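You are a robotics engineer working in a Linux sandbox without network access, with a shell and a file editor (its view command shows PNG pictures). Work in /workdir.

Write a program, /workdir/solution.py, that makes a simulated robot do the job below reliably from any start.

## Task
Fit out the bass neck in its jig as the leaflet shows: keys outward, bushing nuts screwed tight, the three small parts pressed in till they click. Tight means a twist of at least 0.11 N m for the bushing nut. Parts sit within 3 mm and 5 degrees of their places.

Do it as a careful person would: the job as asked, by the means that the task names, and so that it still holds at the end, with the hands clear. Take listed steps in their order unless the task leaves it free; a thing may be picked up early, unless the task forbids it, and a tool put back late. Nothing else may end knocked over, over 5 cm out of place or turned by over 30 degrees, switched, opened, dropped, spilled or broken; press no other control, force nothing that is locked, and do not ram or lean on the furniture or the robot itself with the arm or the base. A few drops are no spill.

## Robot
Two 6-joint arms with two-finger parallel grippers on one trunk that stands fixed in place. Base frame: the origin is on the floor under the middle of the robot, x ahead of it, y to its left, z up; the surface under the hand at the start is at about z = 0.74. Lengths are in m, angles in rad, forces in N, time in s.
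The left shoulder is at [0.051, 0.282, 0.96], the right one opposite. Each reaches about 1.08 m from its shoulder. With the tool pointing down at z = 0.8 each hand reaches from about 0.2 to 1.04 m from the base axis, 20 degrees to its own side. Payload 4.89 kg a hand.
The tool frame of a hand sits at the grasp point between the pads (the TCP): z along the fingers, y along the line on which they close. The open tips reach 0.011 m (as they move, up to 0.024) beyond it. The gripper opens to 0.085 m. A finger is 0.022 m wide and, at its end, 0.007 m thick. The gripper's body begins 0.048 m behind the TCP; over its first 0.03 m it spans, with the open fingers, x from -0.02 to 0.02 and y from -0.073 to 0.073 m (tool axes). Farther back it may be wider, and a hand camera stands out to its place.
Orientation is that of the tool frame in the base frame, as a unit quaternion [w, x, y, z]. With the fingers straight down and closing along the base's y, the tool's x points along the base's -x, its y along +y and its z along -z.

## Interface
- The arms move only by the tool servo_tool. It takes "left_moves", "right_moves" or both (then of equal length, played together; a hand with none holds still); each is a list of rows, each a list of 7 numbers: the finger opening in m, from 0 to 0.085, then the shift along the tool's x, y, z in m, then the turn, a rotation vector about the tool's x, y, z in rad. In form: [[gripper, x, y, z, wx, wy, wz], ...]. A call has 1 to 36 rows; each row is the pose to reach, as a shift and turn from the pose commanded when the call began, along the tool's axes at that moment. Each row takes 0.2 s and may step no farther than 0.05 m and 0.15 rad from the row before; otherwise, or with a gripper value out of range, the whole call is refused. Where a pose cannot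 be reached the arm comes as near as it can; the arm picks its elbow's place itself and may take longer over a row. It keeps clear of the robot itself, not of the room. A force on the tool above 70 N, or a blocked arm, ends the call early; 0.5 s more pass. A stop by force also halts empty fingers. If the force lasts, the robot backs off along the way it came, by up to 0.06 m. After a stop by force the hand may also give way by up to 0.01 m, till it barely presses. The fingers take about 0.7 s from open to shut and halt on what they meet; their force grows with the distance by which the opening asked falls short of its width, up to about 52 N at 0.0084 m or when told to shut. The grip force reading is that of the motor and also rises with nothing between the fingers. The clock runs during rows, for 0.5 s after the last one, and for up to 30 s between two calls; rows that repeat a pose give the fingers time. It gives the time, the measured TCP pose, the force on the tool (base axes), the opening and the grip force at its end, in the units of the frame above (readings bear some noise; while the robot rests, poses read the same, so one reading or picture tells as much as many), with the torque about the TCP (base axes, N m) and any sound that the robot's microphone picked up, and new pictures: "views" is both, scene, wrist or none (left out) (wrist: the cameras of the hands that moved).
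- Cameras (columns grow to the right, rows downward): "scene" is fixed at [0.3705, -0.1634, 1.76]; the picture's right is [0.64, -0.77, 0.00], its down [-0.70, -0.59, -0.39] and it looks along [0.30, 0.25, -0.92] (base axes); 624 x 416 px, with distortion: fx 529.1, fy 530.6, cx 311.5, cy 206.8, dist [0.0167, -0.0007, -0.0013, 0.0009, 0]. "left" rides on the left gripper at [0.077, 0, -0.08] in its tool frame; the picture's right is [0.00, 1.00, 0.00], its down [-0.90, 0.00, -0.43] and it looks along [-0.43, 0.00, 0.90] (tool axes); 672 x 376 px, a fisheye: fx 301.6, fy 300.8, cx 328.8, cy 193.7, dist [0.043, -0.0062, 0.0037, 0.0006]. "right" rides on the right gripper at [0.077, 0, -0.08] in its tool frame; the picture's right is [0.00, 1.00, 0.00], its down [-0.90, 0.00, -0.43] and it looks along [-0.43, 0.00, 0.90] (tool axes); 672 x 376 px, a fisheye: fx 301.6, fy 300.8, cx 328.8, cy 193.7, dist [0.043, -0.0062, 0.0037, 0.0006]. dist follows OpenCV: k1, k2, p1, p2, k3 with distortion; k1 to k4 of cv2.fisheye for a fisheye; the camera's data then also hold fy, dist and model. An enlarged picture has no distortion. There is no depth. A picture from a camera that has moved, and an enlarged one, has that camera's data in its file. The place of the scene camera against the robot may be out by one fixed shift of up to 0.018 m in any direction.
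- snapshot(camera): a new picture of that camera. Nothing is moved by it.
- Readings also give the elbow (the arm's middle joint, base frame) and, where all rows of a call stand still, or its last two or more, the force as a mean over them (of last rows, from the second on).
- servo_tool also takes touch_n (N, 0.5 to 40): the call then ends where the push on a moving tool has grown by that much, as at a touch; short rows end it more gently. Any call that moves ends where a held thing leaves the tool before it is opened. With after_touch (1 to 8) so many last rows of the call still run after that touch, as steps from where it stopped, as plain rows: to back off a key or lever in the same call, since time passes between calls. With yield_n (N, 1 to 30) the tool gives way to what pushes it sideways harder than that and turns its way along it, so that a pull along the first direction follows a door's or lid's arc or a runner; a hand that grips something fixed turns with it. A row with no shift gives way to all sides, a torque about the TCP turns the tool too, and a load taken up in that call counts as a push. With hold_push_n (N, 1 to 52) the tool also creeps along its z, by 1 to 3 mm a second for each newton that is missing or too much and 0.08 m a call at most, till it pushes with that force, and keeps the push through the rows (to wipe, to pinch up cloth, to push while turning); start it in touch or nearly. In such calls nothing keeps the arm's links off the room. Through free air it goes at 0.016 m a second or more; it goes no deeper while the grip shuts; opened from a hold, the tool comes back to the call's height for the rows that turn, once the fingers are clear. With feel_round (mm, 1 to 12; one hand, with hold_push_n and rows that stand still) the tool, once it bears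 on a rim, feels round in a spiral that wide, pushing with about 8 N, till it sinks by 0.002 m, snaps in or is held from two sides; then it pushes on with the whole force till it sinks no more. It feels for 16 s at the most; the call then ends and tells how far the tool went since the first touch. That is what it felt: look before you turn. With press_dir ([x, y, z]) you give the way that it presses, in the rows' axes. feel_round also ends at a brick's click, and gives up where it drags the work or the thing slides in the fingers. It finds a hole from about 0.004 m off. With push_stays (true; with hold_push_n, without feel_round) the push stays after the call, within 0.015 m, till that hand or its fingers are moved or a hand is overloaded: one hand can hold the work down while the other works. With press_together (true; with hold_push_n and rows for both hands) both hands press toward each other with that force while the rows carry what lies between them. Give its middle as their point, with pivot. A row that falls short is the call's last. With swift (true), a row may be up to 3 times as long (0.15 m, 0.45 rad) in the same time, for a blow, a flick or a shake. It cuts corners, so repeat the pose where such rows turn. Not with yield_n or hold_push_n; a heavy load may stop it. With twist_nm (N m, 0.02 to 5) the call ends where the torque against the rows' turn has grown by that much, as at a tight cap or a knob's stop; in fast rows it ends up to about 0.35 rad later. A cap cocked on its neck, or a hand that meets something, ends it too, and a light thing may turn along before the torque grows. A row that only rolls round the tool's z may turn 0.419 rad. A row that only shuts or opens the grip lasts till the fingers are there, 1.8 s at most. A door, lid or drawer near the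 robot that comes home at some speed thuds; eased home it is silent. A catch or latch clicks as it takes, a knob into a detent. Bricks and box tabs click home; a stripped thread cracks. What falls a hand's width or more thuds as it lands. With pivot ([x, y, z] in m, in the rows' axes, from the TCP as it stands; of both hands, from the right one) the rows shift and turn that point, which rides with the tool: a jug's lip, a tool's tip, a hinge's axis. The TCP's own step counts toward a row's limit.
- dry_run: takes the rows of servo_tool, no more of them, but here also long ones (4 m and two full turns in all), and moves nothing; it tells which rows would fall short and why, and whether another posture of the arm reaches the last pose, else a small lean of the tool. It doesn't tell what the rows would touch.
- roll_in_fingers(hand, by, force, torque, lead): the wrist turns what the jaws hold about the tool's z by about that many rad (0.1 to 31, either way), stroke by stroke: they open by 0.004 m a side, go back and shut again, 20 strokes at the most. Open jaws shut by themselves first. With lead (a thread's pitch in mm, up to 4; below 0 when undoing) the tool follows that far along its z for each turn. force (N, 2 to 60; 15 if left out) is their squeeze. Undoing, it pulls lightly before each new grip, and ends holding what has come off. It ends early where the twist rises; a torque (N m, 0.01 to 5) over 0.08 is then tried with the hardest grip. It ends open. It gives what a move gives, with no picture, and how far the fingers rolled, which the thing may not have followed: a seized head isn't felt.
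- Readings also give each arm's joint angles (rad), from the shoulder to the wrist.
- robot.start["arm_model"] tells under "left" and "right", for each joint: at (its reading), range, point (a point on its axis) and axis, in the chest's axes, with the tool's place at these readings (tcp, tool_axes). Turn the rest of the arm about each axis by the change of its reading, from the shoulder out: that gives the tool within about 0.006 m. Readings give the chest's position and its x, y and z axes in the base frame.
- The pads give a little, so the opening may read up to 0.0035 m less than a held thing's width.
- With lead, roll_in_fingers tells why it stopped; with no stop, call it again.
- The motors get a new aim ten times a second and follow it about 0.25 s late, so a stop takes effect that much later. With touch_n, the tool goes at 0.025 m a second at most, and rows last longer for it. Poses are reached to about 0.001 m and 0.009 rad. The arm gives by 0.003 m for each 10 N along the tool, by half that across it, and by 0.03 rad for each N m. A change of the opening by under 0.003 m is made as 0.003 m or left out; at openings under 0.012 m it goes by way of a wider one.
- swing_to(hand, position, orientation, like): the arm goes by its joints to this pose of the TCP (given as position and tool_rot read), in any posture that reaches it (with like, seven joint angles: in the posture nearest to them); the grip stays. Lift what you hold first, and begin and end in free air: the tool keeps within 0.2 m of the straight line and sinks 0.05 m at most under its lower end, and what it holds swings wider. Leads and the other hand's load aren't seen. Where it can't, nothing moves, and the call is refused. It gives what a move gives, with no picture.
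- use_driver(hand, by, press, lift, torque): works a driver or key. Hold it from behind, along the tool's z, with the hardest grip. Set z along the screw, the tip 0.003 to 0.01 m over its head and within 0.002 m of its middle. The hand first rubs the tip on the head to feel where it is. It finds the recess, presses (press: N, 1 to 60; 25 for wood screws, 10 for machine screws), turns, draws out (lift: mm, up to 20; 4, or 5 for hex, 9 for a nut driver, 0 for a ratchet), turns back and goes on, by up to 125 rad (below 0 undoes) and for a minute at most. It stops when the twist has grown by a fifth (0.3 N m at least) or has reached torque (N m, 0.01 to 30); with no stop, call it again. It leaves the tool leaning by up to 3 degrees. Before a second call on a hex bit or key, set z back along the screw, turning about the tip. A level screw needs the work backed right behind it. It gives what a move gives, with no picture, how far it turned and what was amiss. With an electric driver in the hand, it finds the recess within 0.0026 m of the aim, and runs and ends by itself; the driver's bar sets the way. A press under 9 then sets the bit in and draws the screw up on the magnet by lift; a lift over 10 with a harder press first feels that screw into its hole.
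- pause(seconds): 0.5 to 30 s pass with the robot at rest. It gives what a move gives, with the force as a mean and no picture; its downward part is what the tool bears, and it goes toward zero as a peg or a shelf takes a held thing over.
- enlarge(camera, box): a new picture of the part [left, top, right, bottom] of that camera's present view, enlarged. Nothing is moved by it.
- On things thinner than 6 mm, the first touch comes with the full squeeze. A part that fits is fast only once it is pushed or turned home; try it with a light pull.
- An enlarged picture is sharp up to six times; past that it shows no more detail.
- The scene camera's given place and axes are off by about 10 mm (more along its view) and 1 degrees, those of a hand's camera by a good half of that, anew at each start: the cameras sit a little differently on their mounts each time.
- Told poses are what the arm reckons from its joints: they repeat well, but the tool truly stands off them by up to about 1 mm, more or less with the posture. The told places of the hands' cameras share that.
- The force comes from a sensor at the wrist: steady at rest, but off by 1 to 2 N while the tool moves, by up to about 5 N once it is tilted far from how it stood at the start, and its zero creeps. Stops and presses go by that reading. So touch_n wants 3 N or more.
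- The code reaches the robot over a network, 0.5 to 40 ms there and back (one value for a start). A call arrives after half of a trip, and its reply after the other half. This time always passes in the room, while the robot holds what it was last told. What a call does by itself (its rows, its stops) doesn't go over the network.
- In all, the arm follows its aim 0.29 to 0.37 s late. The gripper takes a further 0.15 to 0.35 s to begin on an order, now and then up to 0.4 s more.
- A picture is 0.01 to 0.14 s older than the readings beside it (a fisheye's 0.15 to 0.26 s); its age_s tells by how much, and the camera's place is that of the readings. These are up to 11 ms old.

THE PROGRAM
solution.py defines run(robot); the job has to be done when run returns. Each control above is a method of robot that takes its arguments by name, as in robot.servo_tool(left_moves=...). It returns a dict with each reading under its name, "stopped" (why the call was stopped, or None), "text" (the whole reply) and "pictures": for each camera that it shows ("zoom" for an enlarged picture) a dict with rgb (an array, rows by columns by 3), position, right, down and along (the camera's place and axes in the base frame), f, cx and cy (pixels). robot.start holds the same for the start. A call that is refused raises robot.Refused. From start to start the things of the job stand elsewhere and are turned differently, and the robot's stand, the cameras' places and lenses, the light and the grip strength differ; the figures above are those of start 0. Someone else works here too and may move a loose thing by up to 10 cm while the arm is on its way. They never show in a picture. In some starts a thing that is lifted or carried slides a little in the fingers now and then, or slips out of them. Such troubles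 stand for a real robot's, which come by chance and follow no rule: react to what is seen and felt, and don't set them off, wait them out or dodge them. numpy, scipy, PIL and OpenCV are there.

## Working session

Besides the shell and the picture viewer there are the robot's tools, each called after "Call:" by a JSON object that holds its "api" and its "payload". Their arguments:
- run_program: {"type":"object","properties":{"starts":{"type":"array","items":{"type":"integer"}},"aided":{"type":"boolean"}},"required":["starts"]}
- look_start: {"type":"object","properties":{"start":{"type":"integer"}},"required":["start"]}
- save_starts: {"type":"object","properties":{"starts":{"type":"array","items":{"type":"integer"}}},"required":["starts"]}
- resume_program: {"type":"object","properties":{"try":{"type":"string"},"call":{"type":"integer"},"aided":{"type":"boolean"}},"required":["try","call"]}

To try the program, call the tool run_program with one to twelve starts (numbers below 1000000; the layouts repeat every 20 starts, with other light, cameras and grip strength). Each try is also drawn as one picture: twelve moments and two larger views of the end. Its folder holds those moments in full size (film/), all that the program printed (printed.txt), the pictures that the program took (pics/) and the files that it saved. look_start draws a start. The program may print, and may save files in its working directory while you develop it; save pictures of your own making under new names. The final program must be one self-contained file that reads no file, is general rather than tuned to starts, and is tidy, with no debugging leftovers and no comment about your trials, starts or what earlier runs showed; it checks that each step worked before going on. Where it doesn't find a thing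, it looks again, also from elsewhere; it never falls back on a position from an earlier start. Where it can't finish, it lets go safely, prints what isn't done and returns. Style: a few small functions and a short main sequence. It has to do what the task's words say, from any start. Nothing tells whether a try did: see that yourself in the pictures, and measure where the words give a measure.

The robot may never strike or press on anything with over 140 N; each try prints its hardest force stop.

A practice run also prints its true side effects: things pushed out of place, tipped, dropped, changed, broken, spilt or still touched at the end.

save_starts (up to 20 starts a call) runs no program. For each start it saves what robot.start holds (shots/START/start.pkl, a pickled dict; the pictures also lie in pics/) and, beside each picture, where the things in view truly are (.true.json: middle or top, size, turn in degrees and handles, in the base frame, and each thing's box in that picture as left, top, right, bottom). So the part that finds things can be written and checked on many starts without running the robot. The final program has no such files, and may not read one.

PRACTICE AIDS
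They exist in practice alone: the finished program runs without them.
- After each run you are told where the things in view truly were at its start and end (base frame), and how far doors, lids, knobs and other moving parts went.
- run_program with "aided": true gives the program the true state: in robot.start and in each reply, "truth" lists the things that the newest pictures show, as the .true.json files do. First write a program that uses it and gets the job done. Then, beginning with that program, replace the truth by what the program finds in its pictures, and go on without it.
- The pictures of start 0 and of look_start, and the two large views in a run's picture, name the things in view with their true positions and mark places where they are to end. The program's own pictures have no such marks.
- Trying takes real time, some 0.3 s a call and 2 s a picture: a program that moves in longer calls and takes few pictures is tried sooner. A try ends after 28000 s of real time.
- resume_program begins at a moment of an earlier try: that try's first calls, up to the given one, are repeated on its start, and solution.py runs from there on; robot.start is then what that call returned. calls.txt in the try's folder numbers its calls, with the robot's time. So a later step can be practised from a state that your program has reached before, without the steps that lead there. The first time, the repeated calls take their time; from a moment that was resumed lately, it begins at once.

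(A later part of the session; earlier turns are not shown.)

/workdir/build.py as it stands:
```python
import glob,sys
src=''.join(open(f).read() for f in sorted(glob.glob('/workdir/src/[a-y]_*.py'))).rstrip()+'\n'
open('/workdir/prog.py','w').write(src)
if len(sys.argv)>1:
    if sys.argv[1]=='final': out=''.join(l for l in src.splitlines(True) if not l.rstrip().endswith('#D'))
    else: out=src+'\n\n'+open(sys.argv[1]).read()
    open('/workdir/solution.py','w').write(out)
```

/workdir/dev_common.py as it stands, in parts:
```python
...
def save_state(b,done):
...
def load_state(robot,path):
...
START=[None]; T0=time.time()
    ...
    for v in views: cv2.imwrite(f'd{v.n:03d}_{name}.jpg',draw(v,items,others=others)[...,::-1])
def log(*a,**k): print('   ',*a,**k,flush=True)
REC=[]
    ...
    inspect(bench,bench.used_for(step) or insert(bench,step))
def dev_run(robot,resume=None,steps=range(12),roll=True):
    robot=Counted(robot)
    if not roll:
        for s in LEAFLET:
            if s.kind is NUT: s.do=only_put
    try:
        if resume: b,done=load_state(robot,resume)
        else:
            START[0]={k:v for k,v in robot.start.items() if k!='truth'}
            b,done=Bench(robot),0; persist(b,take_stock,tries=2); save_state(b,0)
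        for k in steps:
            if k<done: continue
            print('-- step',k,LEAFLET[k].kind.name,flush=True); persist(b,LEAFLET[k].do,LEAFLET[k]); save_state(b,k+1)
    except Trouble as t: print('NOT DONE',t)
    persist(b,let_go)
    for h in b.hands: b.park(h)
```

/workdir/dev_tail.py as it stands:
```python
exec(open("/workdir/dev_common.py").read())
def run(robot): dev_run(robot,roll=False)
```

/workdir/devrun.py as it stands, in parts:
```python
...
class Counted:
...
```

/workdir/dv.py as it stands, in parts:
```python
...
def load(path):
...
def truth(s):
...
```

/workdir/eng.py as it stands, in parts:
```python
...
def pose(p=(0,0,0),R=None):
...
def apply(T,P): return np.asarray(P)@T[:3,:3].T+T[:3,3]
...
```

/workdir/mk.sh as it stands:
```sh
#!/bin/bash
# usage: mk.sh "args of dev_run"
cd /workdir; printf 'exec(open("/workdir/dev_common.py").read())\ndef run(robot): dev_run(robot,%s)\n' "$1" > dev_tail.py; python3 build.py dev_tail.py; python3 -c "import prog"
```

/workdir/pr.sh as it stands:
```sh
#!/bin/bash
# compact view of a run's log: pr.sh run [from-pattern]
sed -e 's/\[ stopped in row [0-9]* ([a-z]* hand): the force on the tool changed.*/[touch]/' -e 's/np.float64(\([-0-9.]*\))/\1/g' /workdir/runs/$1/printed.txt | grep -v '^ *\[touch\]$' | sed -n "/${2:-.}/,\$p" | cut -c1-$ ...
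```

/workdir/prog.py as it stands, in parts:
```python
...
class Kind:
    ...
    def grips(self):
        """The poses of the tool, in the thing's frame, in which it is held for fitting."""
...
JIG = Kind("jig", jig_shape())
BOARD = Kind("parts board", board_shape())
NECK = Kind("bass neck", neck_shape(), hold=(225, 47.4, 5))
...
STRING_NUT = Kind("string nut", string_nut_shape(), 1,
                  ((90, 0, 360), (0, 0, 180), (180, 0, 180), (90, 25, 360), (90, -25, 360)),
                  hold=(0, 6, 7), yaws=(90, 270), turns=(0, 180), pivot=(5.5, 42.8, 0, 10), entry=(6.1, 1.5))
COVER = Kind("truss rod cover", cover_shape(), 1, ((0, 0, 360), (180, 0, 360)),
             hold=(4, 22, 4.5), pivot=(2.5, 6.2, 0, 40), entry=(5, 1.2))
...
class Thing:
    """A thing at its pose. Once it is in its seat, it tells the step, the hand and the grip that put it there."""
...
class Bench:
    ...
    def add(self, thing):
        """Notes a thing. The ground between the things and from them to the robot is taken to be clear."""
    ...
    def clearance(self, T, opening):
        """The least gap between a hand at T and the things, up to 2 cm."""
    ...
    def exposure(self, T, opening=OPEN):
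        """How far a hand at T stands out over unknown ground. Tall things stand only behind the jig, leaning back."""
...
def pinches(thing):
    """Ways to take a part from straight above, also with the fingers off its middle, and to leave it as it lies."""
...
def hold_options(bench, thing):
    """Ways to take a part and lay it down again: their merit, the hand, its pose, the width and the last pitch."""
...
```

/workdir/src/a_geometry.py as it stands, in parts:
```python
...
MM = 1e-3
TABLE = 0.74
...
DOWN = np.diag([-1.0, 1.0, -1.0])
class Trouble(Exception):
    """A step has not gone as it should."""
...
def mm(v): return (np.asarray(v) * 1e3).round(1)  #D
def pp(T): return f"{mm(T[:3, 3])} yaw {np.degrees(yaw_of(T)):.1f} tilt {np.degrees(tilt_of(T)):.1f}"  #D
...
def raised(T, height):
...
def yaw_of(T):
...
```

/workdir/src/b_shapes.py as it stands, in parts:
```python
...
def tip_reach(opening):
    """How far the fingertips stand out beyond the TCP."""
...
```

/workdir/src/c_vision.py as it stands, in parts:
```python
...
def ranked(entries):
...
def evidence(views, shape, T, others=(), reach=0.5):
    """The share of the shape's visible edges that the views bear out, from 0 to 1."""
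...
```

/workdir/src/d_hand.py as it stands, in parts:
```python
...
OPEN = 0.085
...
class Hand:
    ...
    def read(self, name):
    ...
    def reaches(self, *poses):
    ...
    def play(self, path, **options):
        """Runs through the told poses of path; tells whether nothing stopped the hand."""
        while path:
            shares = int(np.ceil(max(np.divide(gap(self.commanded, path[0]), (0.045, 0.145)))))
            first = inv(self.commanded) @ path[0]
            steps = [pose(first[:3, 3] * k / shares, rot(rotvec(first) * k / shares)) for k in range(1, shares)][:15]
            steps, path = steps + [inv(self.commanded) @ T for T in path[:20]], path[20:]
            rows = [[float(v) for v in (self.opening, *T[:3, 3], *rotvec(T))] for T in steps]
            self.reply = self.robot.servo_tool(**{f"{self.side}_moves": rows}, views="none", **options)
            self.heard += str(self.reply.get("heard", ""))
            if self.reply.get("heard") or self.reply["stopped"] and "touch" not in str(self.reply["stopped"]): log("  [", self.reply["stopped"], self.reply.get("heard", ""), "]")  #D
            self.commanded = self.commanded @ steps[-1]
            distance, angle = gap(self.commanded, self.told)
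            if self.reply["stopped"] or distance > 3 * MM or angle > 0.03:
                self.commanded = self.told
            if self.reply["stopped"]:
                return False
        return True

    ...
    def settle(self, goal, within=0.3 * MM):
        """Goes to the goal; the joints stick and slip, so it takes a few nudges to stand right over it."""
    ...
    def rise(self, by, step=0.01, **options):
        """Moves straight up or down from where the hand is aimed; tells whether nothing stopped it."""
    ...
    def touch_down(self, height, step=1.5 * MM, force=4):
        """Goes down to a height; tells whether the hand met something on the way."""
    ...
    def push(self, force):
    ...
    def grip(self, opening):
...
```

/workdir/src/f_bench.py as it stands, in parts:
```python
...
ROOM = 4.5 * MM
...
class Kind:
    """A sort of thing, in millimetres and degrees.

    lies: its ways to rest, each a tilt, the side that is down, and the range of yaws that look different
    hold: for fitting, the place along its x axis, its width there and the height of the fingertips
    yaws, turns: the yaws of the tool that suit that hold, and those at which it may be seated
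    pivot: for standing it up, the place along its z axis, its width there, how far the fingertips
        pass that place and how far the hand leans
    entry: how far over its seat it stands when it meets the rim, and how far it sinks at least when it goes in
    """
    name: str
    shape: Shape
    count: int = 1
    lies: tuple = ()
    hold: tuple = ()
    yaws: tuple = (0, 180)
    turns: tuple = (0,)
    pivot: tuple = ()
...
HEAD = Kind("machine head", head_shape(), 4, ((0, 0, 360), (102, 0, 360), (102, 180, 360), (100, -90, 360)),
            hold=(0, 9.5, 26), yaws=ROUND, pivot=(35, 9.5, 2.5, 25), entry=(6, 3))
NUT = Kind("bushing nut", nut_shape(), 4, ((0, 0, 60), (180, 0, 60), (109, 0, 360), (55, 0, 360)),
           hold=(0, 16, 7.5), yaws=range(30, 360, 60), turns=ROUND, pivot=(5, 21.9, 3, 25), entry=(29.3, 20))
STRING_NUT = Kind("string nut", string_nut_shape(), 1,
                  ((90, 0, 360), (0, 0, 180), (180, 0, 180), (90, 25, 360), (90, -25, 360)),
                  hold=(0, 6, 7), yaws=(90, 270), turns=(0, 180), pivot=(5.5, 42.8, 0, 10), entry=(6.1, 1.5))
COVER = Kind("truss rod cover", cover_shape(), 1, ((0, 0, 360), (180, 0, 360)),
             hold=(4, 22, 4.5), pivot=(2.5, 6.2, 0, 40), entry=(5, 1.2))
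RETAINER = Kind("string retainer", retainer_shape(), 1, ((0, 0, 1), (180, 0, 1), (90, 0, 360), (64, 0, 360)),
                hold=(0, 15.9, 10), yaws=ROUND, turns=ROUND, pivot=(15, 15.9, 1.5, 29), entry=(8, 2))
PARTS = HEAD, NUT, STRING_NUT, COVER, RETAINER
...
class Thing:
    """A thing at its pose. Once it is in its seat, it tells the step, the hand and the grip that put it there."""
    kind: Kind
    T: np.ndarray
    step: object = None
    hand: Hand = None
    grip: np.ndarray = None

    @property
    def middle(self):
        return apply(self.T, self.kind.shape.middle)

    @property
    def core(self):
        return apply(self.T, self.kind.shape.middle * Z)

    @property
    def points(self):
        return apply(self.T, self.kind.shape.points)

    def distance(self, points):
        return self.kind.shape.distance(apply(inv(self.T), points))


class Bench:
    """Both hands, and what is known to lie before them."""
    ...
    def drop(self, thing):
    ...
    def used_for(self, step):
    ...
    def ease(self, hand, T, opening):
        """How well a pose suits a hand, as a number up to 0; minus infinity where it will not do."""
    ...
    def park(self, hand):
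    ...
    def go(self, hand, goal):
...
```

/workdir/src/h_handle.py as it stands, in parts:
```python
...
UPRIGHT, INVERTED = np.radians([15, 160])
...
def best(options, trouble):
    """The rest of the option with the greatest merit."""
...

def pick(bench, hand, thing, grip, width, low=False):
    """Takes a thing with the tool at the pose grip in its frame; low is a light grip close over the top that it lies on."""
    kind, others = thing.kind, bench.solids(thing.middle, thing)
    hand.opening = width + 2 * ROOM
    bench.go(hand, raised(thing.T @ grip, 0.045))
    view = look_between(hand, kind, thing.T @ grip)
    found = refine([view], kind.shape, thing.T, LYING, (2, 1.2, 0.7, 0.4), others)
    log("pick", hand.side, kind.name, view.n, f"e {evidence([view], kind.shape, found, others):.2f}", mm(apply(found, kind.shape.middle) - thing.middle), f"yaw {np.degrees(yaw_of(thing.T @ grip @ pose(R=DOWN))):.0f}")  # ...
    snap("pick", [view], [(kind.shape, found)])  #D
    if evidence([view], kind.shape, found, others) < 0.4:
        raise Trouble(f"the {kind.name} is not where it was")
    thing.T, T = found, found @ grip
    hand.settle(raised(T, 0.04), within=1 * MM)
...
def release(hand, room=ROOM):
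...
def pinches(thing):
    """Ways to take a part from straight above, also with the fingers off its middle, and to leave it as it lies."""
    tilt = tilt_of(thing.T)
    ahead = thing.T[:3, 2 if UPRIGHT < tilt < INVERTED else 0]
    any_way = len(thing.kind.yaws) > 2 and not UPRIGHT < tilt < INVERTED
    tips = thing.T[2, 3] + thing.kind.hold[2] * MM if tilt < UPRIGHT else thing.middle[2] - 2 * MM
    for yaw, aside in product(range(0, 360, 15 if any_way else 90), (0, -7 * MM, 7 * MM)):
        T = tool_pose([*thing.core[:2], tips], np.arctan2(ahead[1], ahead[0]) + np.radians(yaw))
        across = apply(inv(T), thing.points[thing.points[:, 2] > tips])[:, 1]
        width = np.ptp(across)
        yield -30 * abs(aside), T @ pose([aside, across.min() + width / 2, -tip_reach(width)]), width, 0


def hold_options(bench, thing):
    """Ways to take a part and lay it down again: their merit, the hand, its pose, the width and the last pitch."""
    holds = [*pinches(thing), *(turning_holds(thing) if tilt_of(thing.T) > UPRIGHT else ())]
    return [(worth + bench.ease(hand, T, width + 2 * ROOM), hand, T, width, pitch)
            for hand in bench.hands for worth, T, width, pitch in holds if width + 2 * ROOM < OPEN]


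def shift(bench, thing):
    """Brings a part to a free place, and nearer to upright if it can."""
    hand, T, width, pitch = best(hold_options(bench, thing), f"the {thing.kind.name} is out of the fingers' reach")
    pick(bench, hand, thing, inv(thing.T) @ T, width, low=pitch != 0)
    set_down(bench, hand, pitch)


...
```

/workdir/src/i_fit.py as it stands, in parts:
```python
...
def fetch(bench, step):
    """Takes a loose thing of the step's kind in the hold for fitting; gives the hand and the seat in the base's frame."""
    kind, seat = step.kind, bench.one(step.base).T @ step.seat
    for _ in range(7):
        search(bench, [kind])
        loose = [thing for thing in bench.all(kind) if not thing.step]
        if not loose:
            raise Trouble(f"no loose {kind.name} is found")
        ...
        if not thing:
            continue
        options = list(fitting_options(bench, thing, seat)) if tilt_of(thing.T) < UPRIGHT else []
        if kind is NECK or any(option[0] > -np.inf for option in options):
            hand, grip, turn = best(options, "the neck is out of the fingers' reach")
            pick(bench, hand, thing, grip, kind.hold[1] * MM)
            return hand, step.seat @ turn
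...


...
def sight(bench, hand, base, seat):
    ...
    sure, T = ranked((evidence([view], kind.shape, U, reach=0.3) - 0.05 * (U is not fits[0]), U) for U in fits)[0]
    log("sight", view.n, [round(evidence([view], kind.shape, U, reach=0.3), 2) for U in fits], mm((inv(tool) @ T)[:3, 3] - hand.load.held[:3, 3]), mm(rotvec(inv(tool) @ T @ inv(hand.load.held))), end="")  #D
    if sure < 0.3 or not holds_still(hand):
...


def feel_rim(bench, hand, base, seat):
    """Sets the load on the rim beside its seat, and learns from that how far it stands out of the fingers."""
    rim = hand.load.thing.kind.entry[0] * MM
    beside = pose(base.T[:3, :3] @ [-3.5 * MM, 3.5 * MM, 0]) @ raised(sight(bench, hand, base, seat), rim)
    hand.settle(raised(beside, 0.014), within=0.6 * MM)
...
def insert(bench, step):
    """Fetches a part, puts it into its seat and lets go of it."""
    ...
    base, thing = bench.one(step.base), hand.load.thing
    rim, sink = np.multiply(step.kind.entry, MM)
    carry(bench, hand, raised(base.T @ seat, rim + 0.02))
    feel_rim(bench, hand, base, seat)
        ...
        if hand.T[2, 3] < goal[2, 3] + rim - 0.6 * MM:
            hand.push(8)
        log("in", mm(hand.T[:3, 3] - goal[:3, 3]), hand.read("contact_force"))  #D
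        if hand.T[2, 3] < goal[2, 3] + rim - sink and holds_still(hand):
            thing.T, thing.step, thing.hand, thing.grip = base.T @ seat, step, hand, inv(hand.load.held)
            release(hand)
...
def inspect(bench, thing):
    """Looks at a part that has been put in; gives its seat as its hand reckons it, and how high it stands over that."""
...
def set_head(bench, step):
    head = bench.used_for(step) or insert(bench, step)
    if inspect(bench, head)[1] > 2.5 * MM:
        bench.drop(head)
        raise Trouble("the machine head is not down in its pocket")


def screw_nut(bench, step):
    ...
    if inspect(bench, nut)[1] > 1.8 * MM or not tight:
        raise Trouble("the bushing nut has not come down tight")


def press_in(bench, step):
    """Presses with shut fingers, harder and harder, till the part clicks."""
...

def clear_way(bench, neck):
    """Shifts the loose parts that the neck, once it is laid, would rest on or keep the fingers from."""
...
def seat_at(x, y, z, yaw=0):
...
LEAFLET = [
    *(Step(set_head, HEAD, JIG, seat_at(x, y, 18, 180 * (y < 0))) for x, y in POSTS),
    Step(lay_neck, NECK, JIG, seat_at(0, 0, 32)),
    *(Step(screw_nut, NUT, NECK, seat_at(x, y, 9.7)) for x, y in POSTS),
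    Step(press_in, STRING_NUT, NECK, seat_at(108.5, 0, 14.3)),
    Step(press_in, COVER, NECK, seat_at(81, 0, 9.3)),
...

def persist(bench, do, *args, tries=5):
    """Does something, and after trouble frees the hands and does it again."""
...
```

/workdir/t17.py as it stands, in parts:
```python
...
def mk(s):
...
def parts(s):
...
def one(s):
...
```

View /workdir/tmp/m.png

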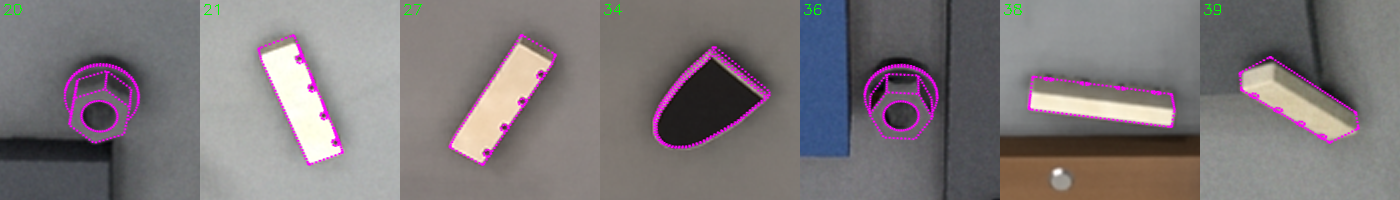

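```bash
cd /workdir && cp -r src tmp/src_v2 && python3 - <<'E'
import re
def sub(f,a,b,n=1):
    s=open('src/'+f).read(); assert s.count(a)>=1,(f,a); 
    if n==1: assert s.count(a)==1,(f,a,s.count(a))
    open('src/'+f,'w').write(s.replace(a,b))
# string nut seat, rim side
sub('f_bench.py','''    entry: how far over its seat it stands when it meets the rim, and how far it sinks at least when it goes in
''','''    entry: a shift along its base that sets it on the rim, how far over its seat it then stands,
        and how far it sinks at least when it goes in
''')
sub('f_bench.py','entry=(6, 3))','entry=(-3.5, 6, 3))')
sub('f_bench.py','entry=(29.3, 20))','entry=(-3.5, 29.3, 20))')
sub('f_bench.py','entry=(6.1, 1.5))','entry=(3.5, 6.5, 4.8))')
sub('f_bench.py','entry=(5, 1.2))','entry=(-3.5, 5, 1.2))')
sub('f_bench.py','entry=(8, 2))','entry=(-3.5, 8, 2))')
sub('f_bench.py','''    grip: np.ndarray = None
''','''    grip: np.ndarray = None
    done: bool = False
''')
sub('i_fit.py','seat_at(108.5, 0, 14.3)','seat_at(108.5, 0, 17.9)')
sub('i_fit.py','''    rim = hand.load.thing.kind.entry[0] * MM
    beside = pose(base.T[:3, :3] @ [-3.5 * MM, 3.5 * MM, 0])''','''    aside, rim, _ = np.multiply(hand.load.thing.kind.entry, MM)
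    beside = pose(base.T[:3, :3] @ [aside, aside, 0])''')
sub('i_fit.py','''    rim, sink = np.multiply(step.kind.entry, MM)
''','''    _, rim, sink = np.multiply(step.kind.entry, MM)
    hand.heard = ""
''')
sub('i_fit.py','''            hand.push(8)
''','''            hand.push(8)
        if rim - sink < hand.T[2, 3] - goal[2, 3] < rim - 0.6 * MM:
            hand.push(20)
''')
sub('i_fit.py','''    if inspect(bench, head)[1] > 2.5 * MM:
        bench.drop(head)
        raise Trouble("the machine head is not down in its pocket")
''','''    if inspect(bench, head)[1] > 3.5 * MM:
        bench.drop(head)
        raise Trouble("the machine head is not down in its pocket")
    head.done = True
''')
sub('i_fit.py','''        raise Trouble("the bushing nut has not come down tight")
''','''        raise Trouble("the bushing nut has not come down tight")
    nut.done = True
''')
s=open('src/i_fit.py').read()
a=s.index('def press_in'); b=s.index('def clear_way')
s=s[:a]+'''def press(bench, part, seat, height):
    """Presses with shut fingers, harder and harder, till the part clicks; gives how high it then stands."""
    hand = part.hand
    top = apply(seat, part.kind.shape.points[:, 2].max() * Z)
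    home = pose(top + tip_reach(0) * Z, (seat @ part.grip)[:3, :3])
    hand.grip(0)
    hand.settle(raised(home, max(height, 0) + 6 * MM))
    hand.touch_down(home[2, 3] - 2 * MM)
    for force in (20, 35, 52, 52):
        if "snap" not in hand.heard:
            hand.push(force)
            log("push", force, mm(hand.T[:3, 3] - home[:3, 3]), hand.read("contact_force"))  #D
    height = hand.T[2, 3] - home[2, 3]
    hand.rise(0.03)
    return height


def press_in(bench, step):
    part = bench.used_for(step) or insert(bench, step)
    seat, height = inspect(bench, part)
    if "snap" not in part.hand.heard:
        felt, (_, height) = press(bench, part, seat, height), inspect(bench, part)
        if "snap" not in part.hand.heard and felt > 0.3 * MM:
            raise Trouble(f"the {step.kind.name} has not clicked home")
    if height > 2.5 * MM:
        part.hand.heard = ""
        raise Trouble(f"the {step.kind.name} stands proud of its seat")
    part.done = True


'''+s[b:]
a=s.index('def persist')
s=s[:a]+'''def attempt(bench, do, *args):
    """Does something; tells whether it went without trouble."""
    try:
        do(bench, *args)
        return True
    except (Trouble, bench.refused) as trouble:
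        print(f"Trouble: {trouble}")
        return False


def persist(bench, do, *args, tries=6):
    """Does something, and after trouble frees the hands and does it again."""
    for _ in range(tries):
        if attempt(bench, do, *args):
            return True
        if not any(attempt(bench, let_go) for _ in range(3)):
            break
    return False


def run(robot):
    bench, todo = Bench(robot), list(LEAFLET)
    if persist(bench, take_stock, tries=2):
        while todo and persist(bench, todo[0].do, todo[0]):
            todo.pop(0)
    attempt(bench, withdraw)
    print("Not done: " + ", ".join(step.kind.name for step in todo) if todo else "The neck is fitted out.")
'''
open('src/i_fit.py','w').write(s)
# no done flags needed with the plain list
sub('i_fit.py','    head.done = True\n',''); sub('i_fit.py','    nut.done = True\n',''); sub('i_fit.py','    part.done = True\n',''); sub('f_bench.py','    done: bool = False\n','')
s=open('src/h_handle.py').read().rstrip()+'''


def withdraw(bench):
    """Takes the hands away; what one of them still holds is lowered till it rests, and let go."""
    for hand in bench.hands:
        if hand.load:
            hand.touch_down(TABLE, step=5 * MM)
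            release(hand)
        bench.park(hand)


'''
open('src/h_handle.py','w').write(s)
sub('h_handle.py','def pick(bench, hand, thing, grip, width, low=False):','def pick(bench, hand, thing, grip, width, room=ROOM, low=False):')
sub('h_handle.py','''    hand.opening = width + 2 * ROOM
    bench.go(hand, raised(thing.T @ grip''','''    hand.opening = width + 2 * room
    bench.go(hand, raised(thing.T @ grip''')
sub('h_handle.py','''    tips = thing.T[2, 3] + thing.kind.hold[2] * MM if tilt < UPRIGHT else thing.middle[2] - 2 * MM
    for yaw, aside in product(range(0, 360, 15 if any_way else 90), (0, -7 * MM, 7 * MM)):
        T =''','''    usual = thing.T[2, 3] + thing.kind.hold[2] * MM if tilt < UPRIGHT else thing.middle[2] - 2 * MM
    heights = {usual, np.clip(thing.points[:, 2].max() - 4 * MM, usual, usual + 4 * MM)}
    for yaw, aside, tips in product(range(0, 360, 15 if any_way else 90), (0, -7 * MM, 7 * MM), heights):
        T =''')
sub('h_handle.py','yield -30 * abs(aside), T','yield -30 * abs(aside) - 40 * (tips - usual), T')
sub('h_handle.py','''their merit, the hand, its pose, the width and the last pitch."""''','''their merit, the hand, its pose, the width, the room and the last pitch."""''')
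sub('h_handle.py','''    return [(worth + bench.ease(hand, T, width + 2 * ROOM), hand, T, width, pitch)
            for hand in bench.hands for worth, T, width, pitch in holds if width + 2 * ROOM < OPEN]''','''    return [(worth + bench.ease(hand, T, width + 2 * room), hand, T, width, room, pitch)
            for hand, room, (worth, T, width, pitch) in product(bench.hands, (ROOM, 2.5 * MM), holds)]''')
sub('h_handle.py','''    hand, T, width, pitch = best(hold''','''    hand, T, width, room, pitch = best(hold''')
sub('h_handle.py','@ T, width, low=pitch != 0)','@ T, width, room, low=pitch != 0)')
s=open('dev_common.py').read()
a=s.index('def dev_run')
s=s[:a]+'''def dev_run(robot,resume=None,steps=range(12),roll=(5,6,7,8)):
    robot=Counted(robot)
    for k,s in enumerate(LEAFLET):
        if s.kind is NUT and k not in roll: s.do=only_put
    if isinstance(resume,dict): resume=resume[robot.start['key']]
    if resume: b,done=load_state(robot,resume); ok=True
    else:
        START[0]={k:v for k,v in robot.start.items() if k!='truth'}
        b,done=Bench(robot),0; ok=persist(b,take_stock,tries=2); save_state(b,0)
    for k in steps:
        if k<done or not ok: continue
        print('-- step',k,LEAFLET[k].kind.name,flush=True); ok=persist(b,LEAFLET[k].do,LEAFLET[k])
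        if ok: save_state(b,k+1)
    attempt(b,withdraw)
    print('\\n'*30+'.'*2000); print('RESULT','ok' if ok else 'NOT DONE')
'''
s=s.replace("    print('\\n'*30+'.'*2000); print(","    print(")
s=s.replace("def log(*a,**k): print('   ',*a,**k,flush=True)","LOG=open('log.txt','w'); _print=print\ndef log(*a,**k): _print('   ',*a,**k,file=LOG,flush=True)\ndef print(*a,**k):\n    k.pop('flush',0); _print(*a,**k,file=LOG,flush=True)\n    if not str(a[0]).startswith(('--','==')): _print(*a,**k,flush=True)")
open('dev_common.py','w').write(s)
sub('d_hand.py','''if self.reply.get("heard") or self.reply["stopped"] and "touch" not in str(self.reply["stopped"]): log("  [", self.reply["stopped"], self.reply.get("heard", ""), "]")''','''if self.reply.get("heard") or self.reply["stopped"] and "as much as was asked" not in str(self.reply["stopped"]): log("  [", str(self.reply["stopped"])[:150], "| heard", self.reply.get("heard", ""), "]")''')
sub('i_fit.py','[round(evidence([view], kind.shape, U, reach=0.3), 2) for U in fits]','np.round([evidence([view], kind.shape, U, reach=0.3) for U in fits], 2)')
E
sed -i 's#/printed.txt |#/log.txt |#' pr.sh
sed -i 's/o\[4\]/o[5]/g' t17.py; ./mk.sh "roll=(5,)"; python3 t17.py 38 36 39 31 23
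```

```text
38 survey 28 steep 21 maxx 0.08 [('bus', 2, [45, 45]), ('bus', 2, [31, 31]), ('bus', 2, [31, 31]), ('tru', 2, [45, 45])] mac l-0.0 mac l-0.1 mac r-0.1 mac r-0.1 near[('str', 20, -inf)] bas r-0.2 bus l-0.0 bus l-0.0 bus l-0.0 bus l-0.1 TURN(str 171 l -inf 0) down 2.0 str l-0.0 tru l-2.7 str l-0.0 4s
36 survey 28 steep 21 maxx 0.08 [] mac l-0.1 mac l-0.1 mac l-0.2 mac r-0.1 near[('bus', 45, -0.7)] bas r-0.3 bus l-0.7 bus l-0.0 bus l-0.0 bus l-0.1 TURN(str 87 l 3.7 -62) down 2.1 str l-0.0 tru l-0.3 str l-0.0 5s
39 survey 28 steep 21 maxx 0.08 [('bus', 2, [31, 45]), ('bus', 2, [31, 45]), ('str', 2, [31, 31])] mac l-0.0 mac l-0.1 mac r-0.2 mac r-0.0 near[('bus', 19, -0.3), ('tru', 11, -inf)] bas r-0.2 TURN(bus 59 l -0.3 0) down 2.3 bus l-0.0 bus l-0.0 bus l-0.2 bus l-0.0 TURN(str 93 l -0.3 0) down 2.5 str r-0.0 truss rod cover NONE str l-0.0 5s
31 survey 28 steep 21 maxx 0.08 [('bus', 2, [31, 31])] mac r-0.1 mac r-0.0 mac r-0.1 mac r-0.0 near[('bus', 39, -0.3)] bas r-0.3 bushing nut NONE bus l-0.0 bus l-0.1 bus l-0.1 TURN(str 90 l 3.7 -62) down 2.1 str r-0.0 tru l-0.3 str r-0.0 5s
23 survey 28 steep 21 maxx 0.08 [] mac l-0.1 mac r-0.1 mac r-0.1 mac r-0.0 near[('bus', 37, -0.0), ('bus', 3, -inf)] bas r-0.3 bushing nut NONE bus l-0.0 bushing nut NONE bus l-0.0 TURN(str 179 l 2.1 -62) down 2.6 str l-0.1 tru l-0.3 str r-0.0 5s
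```

```bash
cd /workdir && cat > t19.py <<'E'
from t17 import *
def why(b,T,op):
    allt=b.things; r=[]
    for t in allt:
        b.things=[t]; r.append((round(float(b.clearance(T,op))*1e3,1),t.kind.name[:5]))
    b.things=allt; return sorted(r)[:2]
s=38
b,B=mk(s); b.add(Thing(NECK,B['bass neck'])); b.add(Thing(BOARD,B['parts board'])); P=list(parts(s))
for t in P: b.add(t)
t=b.one(STRING_NUT); J=inv(b.one(JIG).T); print(pp(J@t.T),mm(apply(J,t.points).min(0)),mm(apply(J,t.points).max(0)),[x for x in truth(s) if x['name'] in('string nut','truss rod cover')])
for w,T,width,_ in pinches(t):
    print(f'{w:.2f}',mm(apply(J,T[:3,3])),'yaw %.0f'%np.degrees(yaw_of(J@T@pose(R=DOWN))),mm(width),why(b,T,width+.009),why(b,T,width+.005),[h.reaches(T) for h in b.hands])
t=b.one(COVER); print(pp(t.T),pp(J@t.T))
for g in COVER.grips(): print(why(b,t.T@g,.031),mm(b.exposure(t.T@g,.031)),[h.reaches(t.T@g) for h in b.hands])
print([(round(o[0],2),o[1].side) for o in ranked(hold_options(b,t))[:5]])
E
python3 t19.py
```

```text
[ 99.82 -56.3   11.07] yaw -95.47 tilt 171.12 [ 78.29 -62.26  -0.27] [121.54 -48.66  11.54] [{'name': 'string nut', 'centre': [0.506, 0.002, 0.745], 'size': [0.006, 0.043, 0.011], 'yaw': 172.0, 'tilt': 180, 'foot_top_z': [0.74, 0.751], 'box': [636, 89, 656, 103]}, {'name': 'truss rod cover', 'centre': [0.747, 0.091, 0.744], 'size': [0.034, 0.022, 0.008], 'yaw': -79.0, 'tilt': 0, 'foot_top_z': [0.74, 0.748], 'box': [623, 223, 636, 235]}]
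0.00 [ 99.94 -55.46  25.46] yaw 81 42.8 [(-2.4, 'jig'), (4.6, 'strin')] [(-0.4, 'jig'), (2.6, 'strin')] [True, True]
-0.16 [ 99.94 -55.46  29.36] yaw 81 42.8 [(-2.4, 'jig'), (4.6, 'strin')] [(-0.4, 'jig'), (2.6, 'strin')] [True, True]
-0.21 [100.98 -48.54  25.46] yaw 81 42.8 [(-7.3, 'jig'), (4.6, 'strin')] [(-7.0, 'jig'), (2.6, 'strin')] [True, True]
-0.37 [100.98 -48.54  29.36] yaw 81 42.8 [(-7.3, 'jig'), (4.6, 'strin')] [(-7.0, 'jig'), (2.6, 'strin')] [True, True]
-0.21 [ 98.9  -62.38  25.46] yaw 81 42.8 [(-3.5, 'jig'), (4.6, 'strin')] [(-1.5, 'jig'), (2.6, 'strin')] [True, True]
-0.37 [ 98.9  -62.38  29.36] yaw 81 42.8 [(-3.5, 'jig'), (4.6, 'strin')] [(-1.5, 'jig'), (2.6, 'strin')] [True, True]
0.00 [ 99.8  -56.22  27.69] yaw 171 5.96 [(-5.7, 'jig'), (3.3, 'strin')] [(-3.8, 'jig'), (1.4, 'strin')] [True, True]
-0.16 [ 99.8  -56.22  31.6 ] yaw 171 5.96 [(0.2, 'jig'), (3.9, 'strin')] [(2.0, 'strin'), (2.2, 'jig')] [True, True]
-0.21 [ 92.88 -55.18  27.69] yaw 171 5.96 [(-6.8, 'jig'), (3.3, 'strin')] [(-4.8, 'jig'), (1.4, 'strin')] [True, True]
-0.37 [ 92.88 -55.18  31.6 ] yaw 171 5.96 [(-0.8, 'jig'), (3.9, 'strin')] [(1.2, 'jig'), (2.0, 'strin')] [True, True]
-0.21 [106.73 -57.27  27.69] yaw 171 5.96 [(-4.7, 'jig'), (3.3, 'strin')] [(-2.7, 'jig'), (1.4, 'strin')] [True, True]
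-0.37 [106.73 -57.27  31.6 ] yaw 171 5.96 [(1.3, 'jig'), (3.9, 'strin')] [(2.0, 'strin'), (3.3, 'jig')] [True, True]
0.00 [ 99.94 -55.46  25.46] yaw -99 42.8 [(-2.4, 'jig'), (4.6, 'strin')] [(-0.4, 'jig'), (2.6, 'strin')] [True, True]
-0.16 [ 99.94 -55.46  29.36] yaw -99 42.8 [(-2.4, 'jig'), (4.6, 'strin')] [(-0.4, 'jig'), (2.6, 'strin')] [True, True]
-0.21 [ 98.9  -62.38  25.46] yaw -99 42.8 [(-3.5, 'jig'), (4.6, 'strin')] [(-1.5, 'jig'), (2.6, 'strin')] [True, True]
-0.37 [ 98.9  -62.38  29.36] yaw -99 42.8 [(-3.5, 'jig'), (4.6, 'strin')] [(-1.5, 'jig'), (2.6, 'strin')] [True, True]
-0.21 [100.98 -48.54  25.46] yaw -99 42.8 [(-7.3, 'jig'), (4.6, 'strin')] [(-7.0, 'jig'), (2.6, 'strin')] [True, True]
-0.37 [100.98 -48.54  29.36] yaw -99 42.8 [(-7.3, 'jig'), (4.6, 'strin')] [(-7.0, 'jig'), (2.6, 'strin')] [True, True]
0.00 [ 99.8  -56.22  27.69] yaw -9 5.96 [(-5.7, 'jig'), (3.3, 'strin')] [(-3.8, 'jig'), (1.4, 'strin')] [True, True]
-0.16 [ 99.8  -56.22  31.6 ] yaw -9 5.96 [(0.2, 'jig'), (3.9, 'strin')] [(2.0, 'strin'), (2.2, 'jig')] [True, True]
-0.21 [106.73 -57.27  27.69] yaw -9 5.96 [(-4.7, 'jig'), (3.3, 'strin')] [(-2.7, 'jig'), (1.4, 'strin')] [True, True]
-0.37 [106.73 -57.27  31.6 ] yaw -9 5.96 [(1.3, 'jig'), (3.9, 'strin')] [(2.0, 'strin'), (3.3, 'jig')] [True, True]
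-0.21 [ 92.88 -55.18  27.69] yaw -9 5.96 [(-6.8, 'jig'), (3.3, 'strin')] [(-4.8, 'jig'), (1.4, 'strin')] [True, True]
-0.37 [ 92.88 -55.18  31.6 ] yaw -9 5.96 [(-0.8, 'jig'), (3.9, 'strin')] [(1.2, 'jig'), (2.0, 'strin')] [True, True]
[746.86  92.02 739.48] yaw -78.39 tilt 4.22 [ 11.28 185.51  -0.52] yaw 11.62 tilt 4.22
[(4.5, 'truss'), (11.4, 'bass ')] 35.9 [True, True]
[(4.5, 'truss'), (11.4, 'bass ')] 35.9 [True, True]
[(np.float64(-0.19), 'left'), (np.float64(-0.24), 'right'), (np.float64(-0.25), 'left'), (np.float64(-0.29), 'right'), (np.float64(-0.59), 'left')]
```

```bash
cd /workdir && cat > ed.py <<'E'
def sub(f,a,b,n=1):
    s=open('/workdir/src/'+f).read(); assert s.count(a)>=1,(f,a)
    if n==1: assert s.count(a)==1,(f,a,s.count(a))
    open('/workdir/src/'+f,'w').write(s.replace(a,b))
def between(f,a,b,new):
    s=open('/workdir/src/'+f).read(); i=s.index(a); j=s.index(b,i+1) if b else len(s)
    open('/workdir/src/'+f,'w').write(s[:i]+new+s[j:])
E
python3 - <<'E'
from ed import *
sub('i_fit.py','''        if kind is NECK or any(option[0] > -np.inf for option in options):
''','''        ease = max((option[0] for option in options), default=-np.inf)
        if kind is NECK or ease > -0.8 or ease > ranked(hold_options(bench, thing))[0][0] - 0.4:
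''')
E
./mk.sh "roll=(5,)"
```

```text
(no output)
```

Call:
{"api": "run_program", "payload": {"starts": [2,3,4,5,11,12,14,16,18,19], "aided": true}}

```text
start 2: the program ran to its end; ended at 2030 s after 867 calls; force stops 0; side effects: none; picture: runs/023_start2/film.png
truly, at the start (base frame, m): bass neck middle [0.768, -0.184, 0.752], turned -89.0 degrees; machine head middle [0.396, -0.08, 0.766], turned 56.0 degrees; machine head middle [0.492, -0.073, 0.766], turned -47.0 degrees; machine head middle [0.378, -0.184, 0.766], turned -121.0 degrees; machine head middle [0.489, -0.256, 0.766], turned 11.0 degrees; bushing nut middle [0.712, 0.218, 0.748], turned -48.0 degrees; bushing nut middle [0.669, 0.223, 0.76], turned 5.0 degrees; bushing nut middle [0.487, 0.323, 0.748], turned -175.0 degrees; bushing nut middle [0.505, 0.065, 0.748], turned 83.0 degrees; string nut middle [0.602, -0.136, 0.755], turned 53.0 degrees; truss rod cover middle [0.373, 0.125, 0.744], turned -149.0 degrees; string retainer middle [0.759, 0.196, 0.749], turned 113.0 degrees; orange t-shirt middle [0.678, -0.676, 0.776], its own corners (two of the hem, then the upper outer ends) [[0.599, -0.68, 0.745], [0.671, -0.672, 0.745], [0.727, -0.774, 0.745], [0.623, -0.599, 0.745]], the middle of its top edge [0.762, -0.699, 0.749], 21% lying open; parts board middle [0.588, 0.265, 0.749], turned -86.0 degrees; white tub middle [0.675, -0.685, 0.775], turned -90.0 degrees; sticker roll middle [0.455, -0.74, 0.814], turned -90.0 degrees
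truly, at the end (base frame, m): bass neck middle [0.613, -0.088, 0.785], turned -90.0 degrees; machine head middle [0.565, 0.128, 0.784], turned 90.0 degrees; machine head middle [0.66, 0.127, 0.784], turned -91.0 degrees; machine head middle [0.565, 0.076, 0.784], turned 90.0 degrees; machine head middle [0.661, 0.076, 0.784], turned -90.0 degrees; bushing nut middle [0.638, 0.076, 0.795], turned -60.0 degrees; bushing nut middle [0.637, 0.128, 0.789], turned 17.0 degrees; bushing nut middle [0.588, 0.076, 0.795], turned -120.0 degrees; bushing nut middle [0.588, 0.128, 0.795], turned 60.0 degrees; string nut middle [0.613, -0.006, 0.796], turned -89.0 degrees; truss rod cover middle [0.612, 0.022, 0.786], turned -90.0 degrees; string retainer middle [0.612, 0.05, 0.789], turned 102.0 degrees; clothes brush middle [0.365, -0.725, 0.818], turned -82.0 degrees; sticker roll middle [0.455, -0.74, 0.814], turned -90.0 degrees; folded orange t-shirt middle [0.407, -0.727, 0.792], turned -90.0 degrees; folded orange t-shirt middle [0.42, -0.728, 0.771], turned -89.0 degrees
RESULT ok

start 3: the program ran to its end; ended at 2684 s after 1133 calls; force stops 0; side effects: none; picture: runs/023_start3/film.png
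truly, at the start (base frame, m): bass neck middle [0.692, -0.246, 0.752], turned -91.0 degrees; machine head middle [0.438, -0.227, 0.766], turned 109.0 degrees; machine head middle [0.498, -0.041, 0.766], turned 15.0 degrees; machine head middle [0.342, -0.303, 0.766], turned 36.0 degrees; machine head middle [0.448, -0.135, 0.766], turned 50.0 degrees; bushing nut middle [0.667, 0.138, 0.748], turned -4.0 degrees; bushing nut middle [0.57, 0.211, 0.76], turned -52.0 degrees; bushing nut middle [0.578, -0.103, 0.76], turned -61.0 degrees; bushing nut middle [0.413, 0.028, 0.748], turned -152.0 degrees; string nut middle [0.345, 0.099, 0.743], turned 102.0 degrees; truss rod cover middle [0.428, 0.119, 0.744], turned 54.0 degrees; string retainer middle [0.379, -0.114, 0.749], turned -111.0 degrees; parts board middle [0.622, 0.246, 0.749], turned -103.0 degrees; bass neck leaflet middle [0.88, -0.117, 0.879], turned -86.0 degrees
truly, at the end (base frame, m): bass neck middle [0.595, -0.196, 0.776], turned -108.0 degrees; machine head middle [0.61, 0.076, 0.785], turned -90.0 degrees; machine head middle [0.61, 0.128, 0.785], turned -90.0 degrees; machine head middle [0.514, 0.076, 0.785], turned 90.0 degrees; machine head middle [0.514, 0.128, 0.785], turned 90.0 degrees; bushing nut middle [0.667, 0.138, 0.748], turned -4.0 degrees; bushing nut middle [0.57, 0.211, 0.76], turned -52.0 degrees; bushing nut middle [0.459, -0.18, 0.75], turned 110.0 degrees; bushing nut middle [0.413, 0.028, 0.748], turned -152.0 degrees; string nut middle [0.345, 0.099, 0.743], turned 102.0 degrees; truss rod cover middle [0.428, 0.119, 0.744], turned 54.0 degrees; string retainer middle [0.379, -0.114, 0.749], turned -111.0 degrees; sticker roll middle [0.405, -0.74, 0.814], turned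 -90.0 degrees; clothes brush middle [0.315, -0.725, 0.818], turned -82.0 degrees; folded orange t-shirt middle [0.357, -0.727, 0.792], turned -90.0 degrees; folded orange t-shirt middle [0.37, -0.728, 0.771], turned -89.0 degrees
Trouble: the right hand has not got to where it should: stopped in row 5 (right hand): the held thing left the tool; the commanded pose is now the measured one
Trouble: the right hand has not got to where it should: stopped in row 13 (right hand): the held thing left the tool; the commanded pose is now the measured one
Trouble: no loose bass neck is found
Trouble: no loose bass neck is found
Trouble: no loose bass neck is found
Trouble: no loose bass neck is found
RESULT NOT DONE

start 4: the program ran to its end; ended at 2013 s after 824 calls; force stops 0; side effects: none; picture: runs/023_start4/film.png
truly, at the start (base frame, m): bass neck middle [0.691, -0.048, 0.752], turned -96.0 degrees; machine head middle [0.31, 0.074, 0.766], turned 165.0 degrees; machine head middle [0.45, -0.231, 0.766], turned -70.0 degrees; machine head middle [0.447, -0.095, 0.766], turned 50.0 degrees; machine head middle [0.573, -0.315, 0.766], turned -107.0 degrees; bushing nut middle [0.39, 0.226, 0.748], turned -83.0 degrees; bushing nut middle [0.417, 0.063, 0.748], turned -105.0 degrees; bushing nut middle [0.43, -0.012, 0.748], turned -92.0 degrees; bushing nut middle [0.7, 0.262, 0.748], turned -114.0 degrees; string nut middle [0.298, 0.277, 0.743], turned -141.0 degrees; truss rod cover middle [0.547, 0.028, 0.756], turned -153.0 degrees; string retainer middle [0.334, 0.326, 0.749], turned 102.0 degrees; bass neck leaflet middle [0.879, -0.07, 0.879], turned -86.0 degrees; parts board middle [0.545, 0.295, 0.749], turned -90.0 degrees
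truly, at the end (base frame, m): bass neck middle [0.563, -0.038, 0.785], turned -90.0 degrees; machine head middle [0.61, 0.177, 0.784], turned -92.0 degrees; machine head middle [0.611, 0.126, 0.784], turned -90.0 degrees; machine head middle [0.514, 0.177, 0.784], turned 91.0 degrees; machine head middle [0.515, 0.125, 0.784], turned 90.0 degrees; bushing nut middle [0.537, 0.177, 0.795], turned -90.0 degrees; bushing nut middle [0.588, 0.126, 0.795], turned -120.0 degrees; bushing nut middle [0.538, 0.125, 0.795], turned -60.0 degrees; bushing nut middle [0.587, 0.178, 0.789], turned -164.0 degrees; string nut middle [0.563, 0.043, 0.796], turned -90.0 degrees; truss rod cover middle [0.563, 0.072, 0.786], turned -90.0 degrees; string retainer middle [0.563, 0.1, 0.789], turned 43.0 degrees; sticker roll middle [0.405, -0.69, 0.814], turned -90.0 degrees; clothes brush middle [0.315, -0.675, 0.818], turned -82.0 degrees; folded orange t-shirt middle [0.357, -0.677, 0.792], turned -90.0 degrees; folded orange t-shirt middle [0.361, -0.675, 0.75], turned -91.0 degrees
Trouble: the machine head is not where it was
RESULT ok

start 5: the simulator could not run this start; take another

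start 11: the program did not end by itself; ended at 327 s after 150 calls; force stops 0; side effects: none; picture: runs/023_start11/film.png
truly, at the start (base frame, m): bass neck middle [0.702, -0.353, 0.752], turned -86.0 degrees; machine head middle [0.336, -0.145, 0.766], turned 65.0 degrees; machine head middle [0.41, -0.13, 0.766], turned 3.0 degrees; machine head middle [0.456, -0.246, 0.766], turned 104.0 degrees; machine head middle [0.407, -0.451, 0.766], turned -67.0 degrees; bushing nut middle [0.447, 0.217, 0.748], turned 74.0 degrees; bushing nut middle [0.49, 0.078, 0.748], turned 39.0 degrees; bushing nut middle [0.689, 0.106, 0.748], turned 12.0 degrees; bushing nut middle [0.61, 0.183, 0.76], turned 157.0 degrees; string nut middle [0.352, -0.05, 0.743], turned -33.0 degrees; truss rod cover middle [0.332, 0.103, 0.744], turned -70.0 degrees; string retainer middle [0.4, -0.044, 0.749], turned -14.0 degrees; parts board middle [0.565, 0.156, 0.749], turned -90.0 degrees; bass body middle [0.586, 0.427, 0.767], turned -90.0 degrees
truly, at the end (base frame, m): bass neck middle [0.702, -0.353, 0.752], turned -86.0 degrees; machine head middle [0.336, -0.145, 0.766], turned 65.0 degrees; machine head middle [0.41, -0.13, 0.766], turned 3.0 degrees; machine head middle [0.456, -0.246, 0.766], turned 104.0 degrees; machine head middle [0.407, -0.451, 0.766], turned -67.0 degrees; bushing nut middle [0.447, 0.217, 0.748], turned 74.0 degrees; bushing nut middle [0.49, 0.078, 0.748], turned 39.0 degrees; bushing nut middle [0.689, 0.106, 0.748], turned 12.0 degrees; bushing nut middle [0.61, 0.183, 0.76], turned 157.0 degrees; string nut middle [0.352, -0.05, 0.743], turned -33.0 degrees; truss rod cover middle [0.332, 0.103, 0.744], turned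 -70.0 degrees; string retainer middle [0.4, -0.044, 0.749], turned -14.0 degrees; parts board middle [0.565, 0.156, 0.749], turned -90.0 degrees; sticker roll middle [0.405, -0.84, 0.814], turned -90.0 degrees; clothes brush middle [0.315, -0.825, 0.818], turned -82.0 degrees; folded orange t-shirt middle [0.357, -0.827, 0.792], turned -90.0 degrees

start 12: the simulator could not run this start; take another

start 14: the simulator could not run this start; take another

start 16: the program ran to its end; ended at 1896 s after 786 calls; force stops 0; side effects: none; picture: runs/023_start16/film.png
truly, at the start (base frame, m): bass neck middle [0.697, -0.155, 0.752], turned -92.0 degrees; machine head middle [0.393, 0.133, 0.766], turned 93.0 degrees; machine head middle [0.403, -0.001, 0.766], turned -158.0 degrees; machine head middle [0.375, -0.24, 0.766], turned 93.0 degrees; machine head middle [0.317, -0.047, 0.766], turned 61.0 degrees; bushing nut middle [0.645, 0.28, 0.748], turned -3.0 degrees; bushing nut middle [0.635, 0.414, 0.748], turned 121.0 degrees; bushing nut middle [0.413, 0.198, 0.748], turned 174.0 degrees; bushing nut middle [0.472, 0.067, 0.748], turned 23.0 degrees; string nut middle [0.71, 0.197, 0.743], turned -74.0 degrees; truss rod cover middle [0.444, 0.371, 0.744], turned -121.0 degrees; string retainer middle [0.369, 0.381, 0.749], turned 138.0 degrees; parts board middle [0.658, 0.345, 0.749], turned -90.0 degrees; bass neck leaflet middle [0.878, -0.043, 0.879], turned -85.0 degrees
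truly, at the end (base frame, m): bass neck middle [0.562, 0.012, 0.785], turned -90.0 degrees; machine head middle [0.61, 0.227, 0.784], turned -92.0 degrees; machine head middle [0.515, 0.228, 0.784], turned 90.0 degrees; machine head middle [0.515, 0.176, 0.784], turned 90.0 degrees; machine head middle [0.61, 0.175, 0.784], turned -91.0 degrees; bushing nut middle [0.587, 0.228, 0.789], turned -103.0 degrees; bushing nut middle [0.538, 0.176, 0.795], turned 31.0 degrees; bushing nut middle [0.538, 0.228, 0.795], turned -150.0 degrees; bushing nut middle [0.587, 0.176, 0.795], turned 31.0 degrees; string nut middle [0.562, 0.093, 0.796], turned -91.0 degrees; truss rod cover middle [0.562, 0.121, 0.786], turned -91.0 degrees; string retainer middle [0.562, 0.15, 0.789], turned 104.0 degrees; sticker roll middle [0.405, -0.64, 0.814], turned -90.0 degrees; clothes brush middle [0.315, -0.625, 0.818], turned -82.0 degrees; folded orange t-shirt middle [0.357, -0.627, 0.792], turned -90.0 degrees; folded orange t-shirt middle [0.361, -0.625, 0.75], turned -91.0 degrees
Trouble: the machine head is not where it was
RESULT ok

start 18: the program ran to its end; ended at 1955 s after 829 calls; force stops 0; side effects: none; picture: runs/023_start18/film.png
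truly, at the start (base frame, m): bass neck middle [0.651, -0.249, 0.752], turned 87.0 degrees; machine head middle [0.407, 0.026, 0.766], turned 170.0 degrees; machine head middle [0.417, -0.066, 0.766], turned -49.0 degrees; machine head middle [0.405, -0.432, 0.766], turned 101.0 degrees; machine head middle [0.313, -0.136, 0.766], turned -19.0 degrees; bushing nut middle [0.703, 0.211, 0.748], turned 98.0 degrees; bushing nut middle [0.677, 0.159, 0.748], turned 84.0 degrees; bushing nut middle [0.673, 0.273, 0.748], turned -89.0 degrees; bushing nut middle [0.425, 0.227, 0.748], turned -60.0 degrees; string nut middle [0.506, 0.002, 0.745], turned 172.0 degrees; truss rod cover middle [0.747, 0.091, 0.744], turned -79.0 degrees; string retainer middle [0.37, 0.261, 0.749], turned -122.0 degrees; orange t-shirt middle [0.628, -0.676, 0.776], its own corners (two of the hem, then the upper outer ends) [[0.549, -0.68, 0.745], [0.621, -0.672, 0.745], [0.677, -0.774, 0.745], [0.573, -0.599, 0.745]], the middle of its top edge [0.712, -0.699, 0.749], 21% lying open; white tub middle [0.625, -0.685, 0.775], turned -90.0 degrees; sticker roll middle [0.405, -0.74, 0.814], turned -90.0 degrees; parts board middle [0.545, 0.245, 0.749], turned -90.0 degrees
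truly, at the end (base frame, m): bass neck middle [0.563, -0.088, 0.785], turned -90.0 degrees; machine head middle [0.61, 0.127, 0.784], turned -92.0 degrees; machine head middle [0.515, 0.128, 0.784], turned 90.0 degrees; machine head middle [0.515, 0.076, 0.784], turned 90.0 degrees; machine head middle [0.611, 0.076, 0.784], turned -90.0 degrees; bushing nut middle [0.588, 0.076, 0.795], turned 60.0 degrees; bushing nut middle [0.587, 0.128, 0.789], turned 46.0 degrees; bushing nut middle [0.538, 0.076, 0.795], turned 179.0 degrees; bushing nut middle [0.538, 0.128, 0.795], turned -61.0 degrees; string nut middle [0.563, -0.007, 0.796], turned 91.0 degrees; truss rod cover middle [0.563, 0.022, 0.786], turned -89.0 degrees; string retainer middle [0.563, 0.05, 0.789], turned -128.0 degrees; sticker roll middle [0.405, -0.74, 0.814], turned -90.0 degrees; clothes brush middle [0.315, -0.725, 0.818], turned -82.0 degrees; folded orange t-shirt middle [0.357, -0.727, 0.792], turned -90.0 degrees; folded orange t-shirt middle [0.37, -0.728, 0.771], turned -89.0 degrees
Trouble: the machine head is not where it was
RESULT ok

start 19: the simulator could not run this start; take another
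```

```bash
cd /workdir; free -m; df -h /workdir | tail -1; ls runs | tail -12; for s in 5 11 12 14 19; do echo "== $s"; ls runs/023_start$s 2>/dev/null | wc -l; tail -3 runs/023_start$s/log.txt runs/023_start$s/printed.txt runs/023_start$s/calls.txt 2>&1 | cut -c1-200; done; dmesg 2>/dev/null | tail -5; cat /sys/fs/cgroup/memory.max /sys/fs/cgroup/memory.peak /sys/fs/cgroup/memory.events 2>/dev/null
```

```text
               total        used        free      shared  buff/cache   available
Mem:            3984         353        2806          13        1057        3631
Swap:              0           0           0
/dev/vda        252G  4.2G   77G   6% /
022_start0
022_start1
023_start11
023_start12
023_start14
023_start16
023_start18
023_start19
023_start2
023_start3
023_start4
023_start5
== 5
71
tail: option used in invalid context -- 3
== 11
70
tail: option used in invalid context -- 3
== 12
72
tail: option used in invalid context -- 3
== 14
71
tail: option used in invalid context -- 3
== 19
73
tail: option used in invalid context -- 3
```

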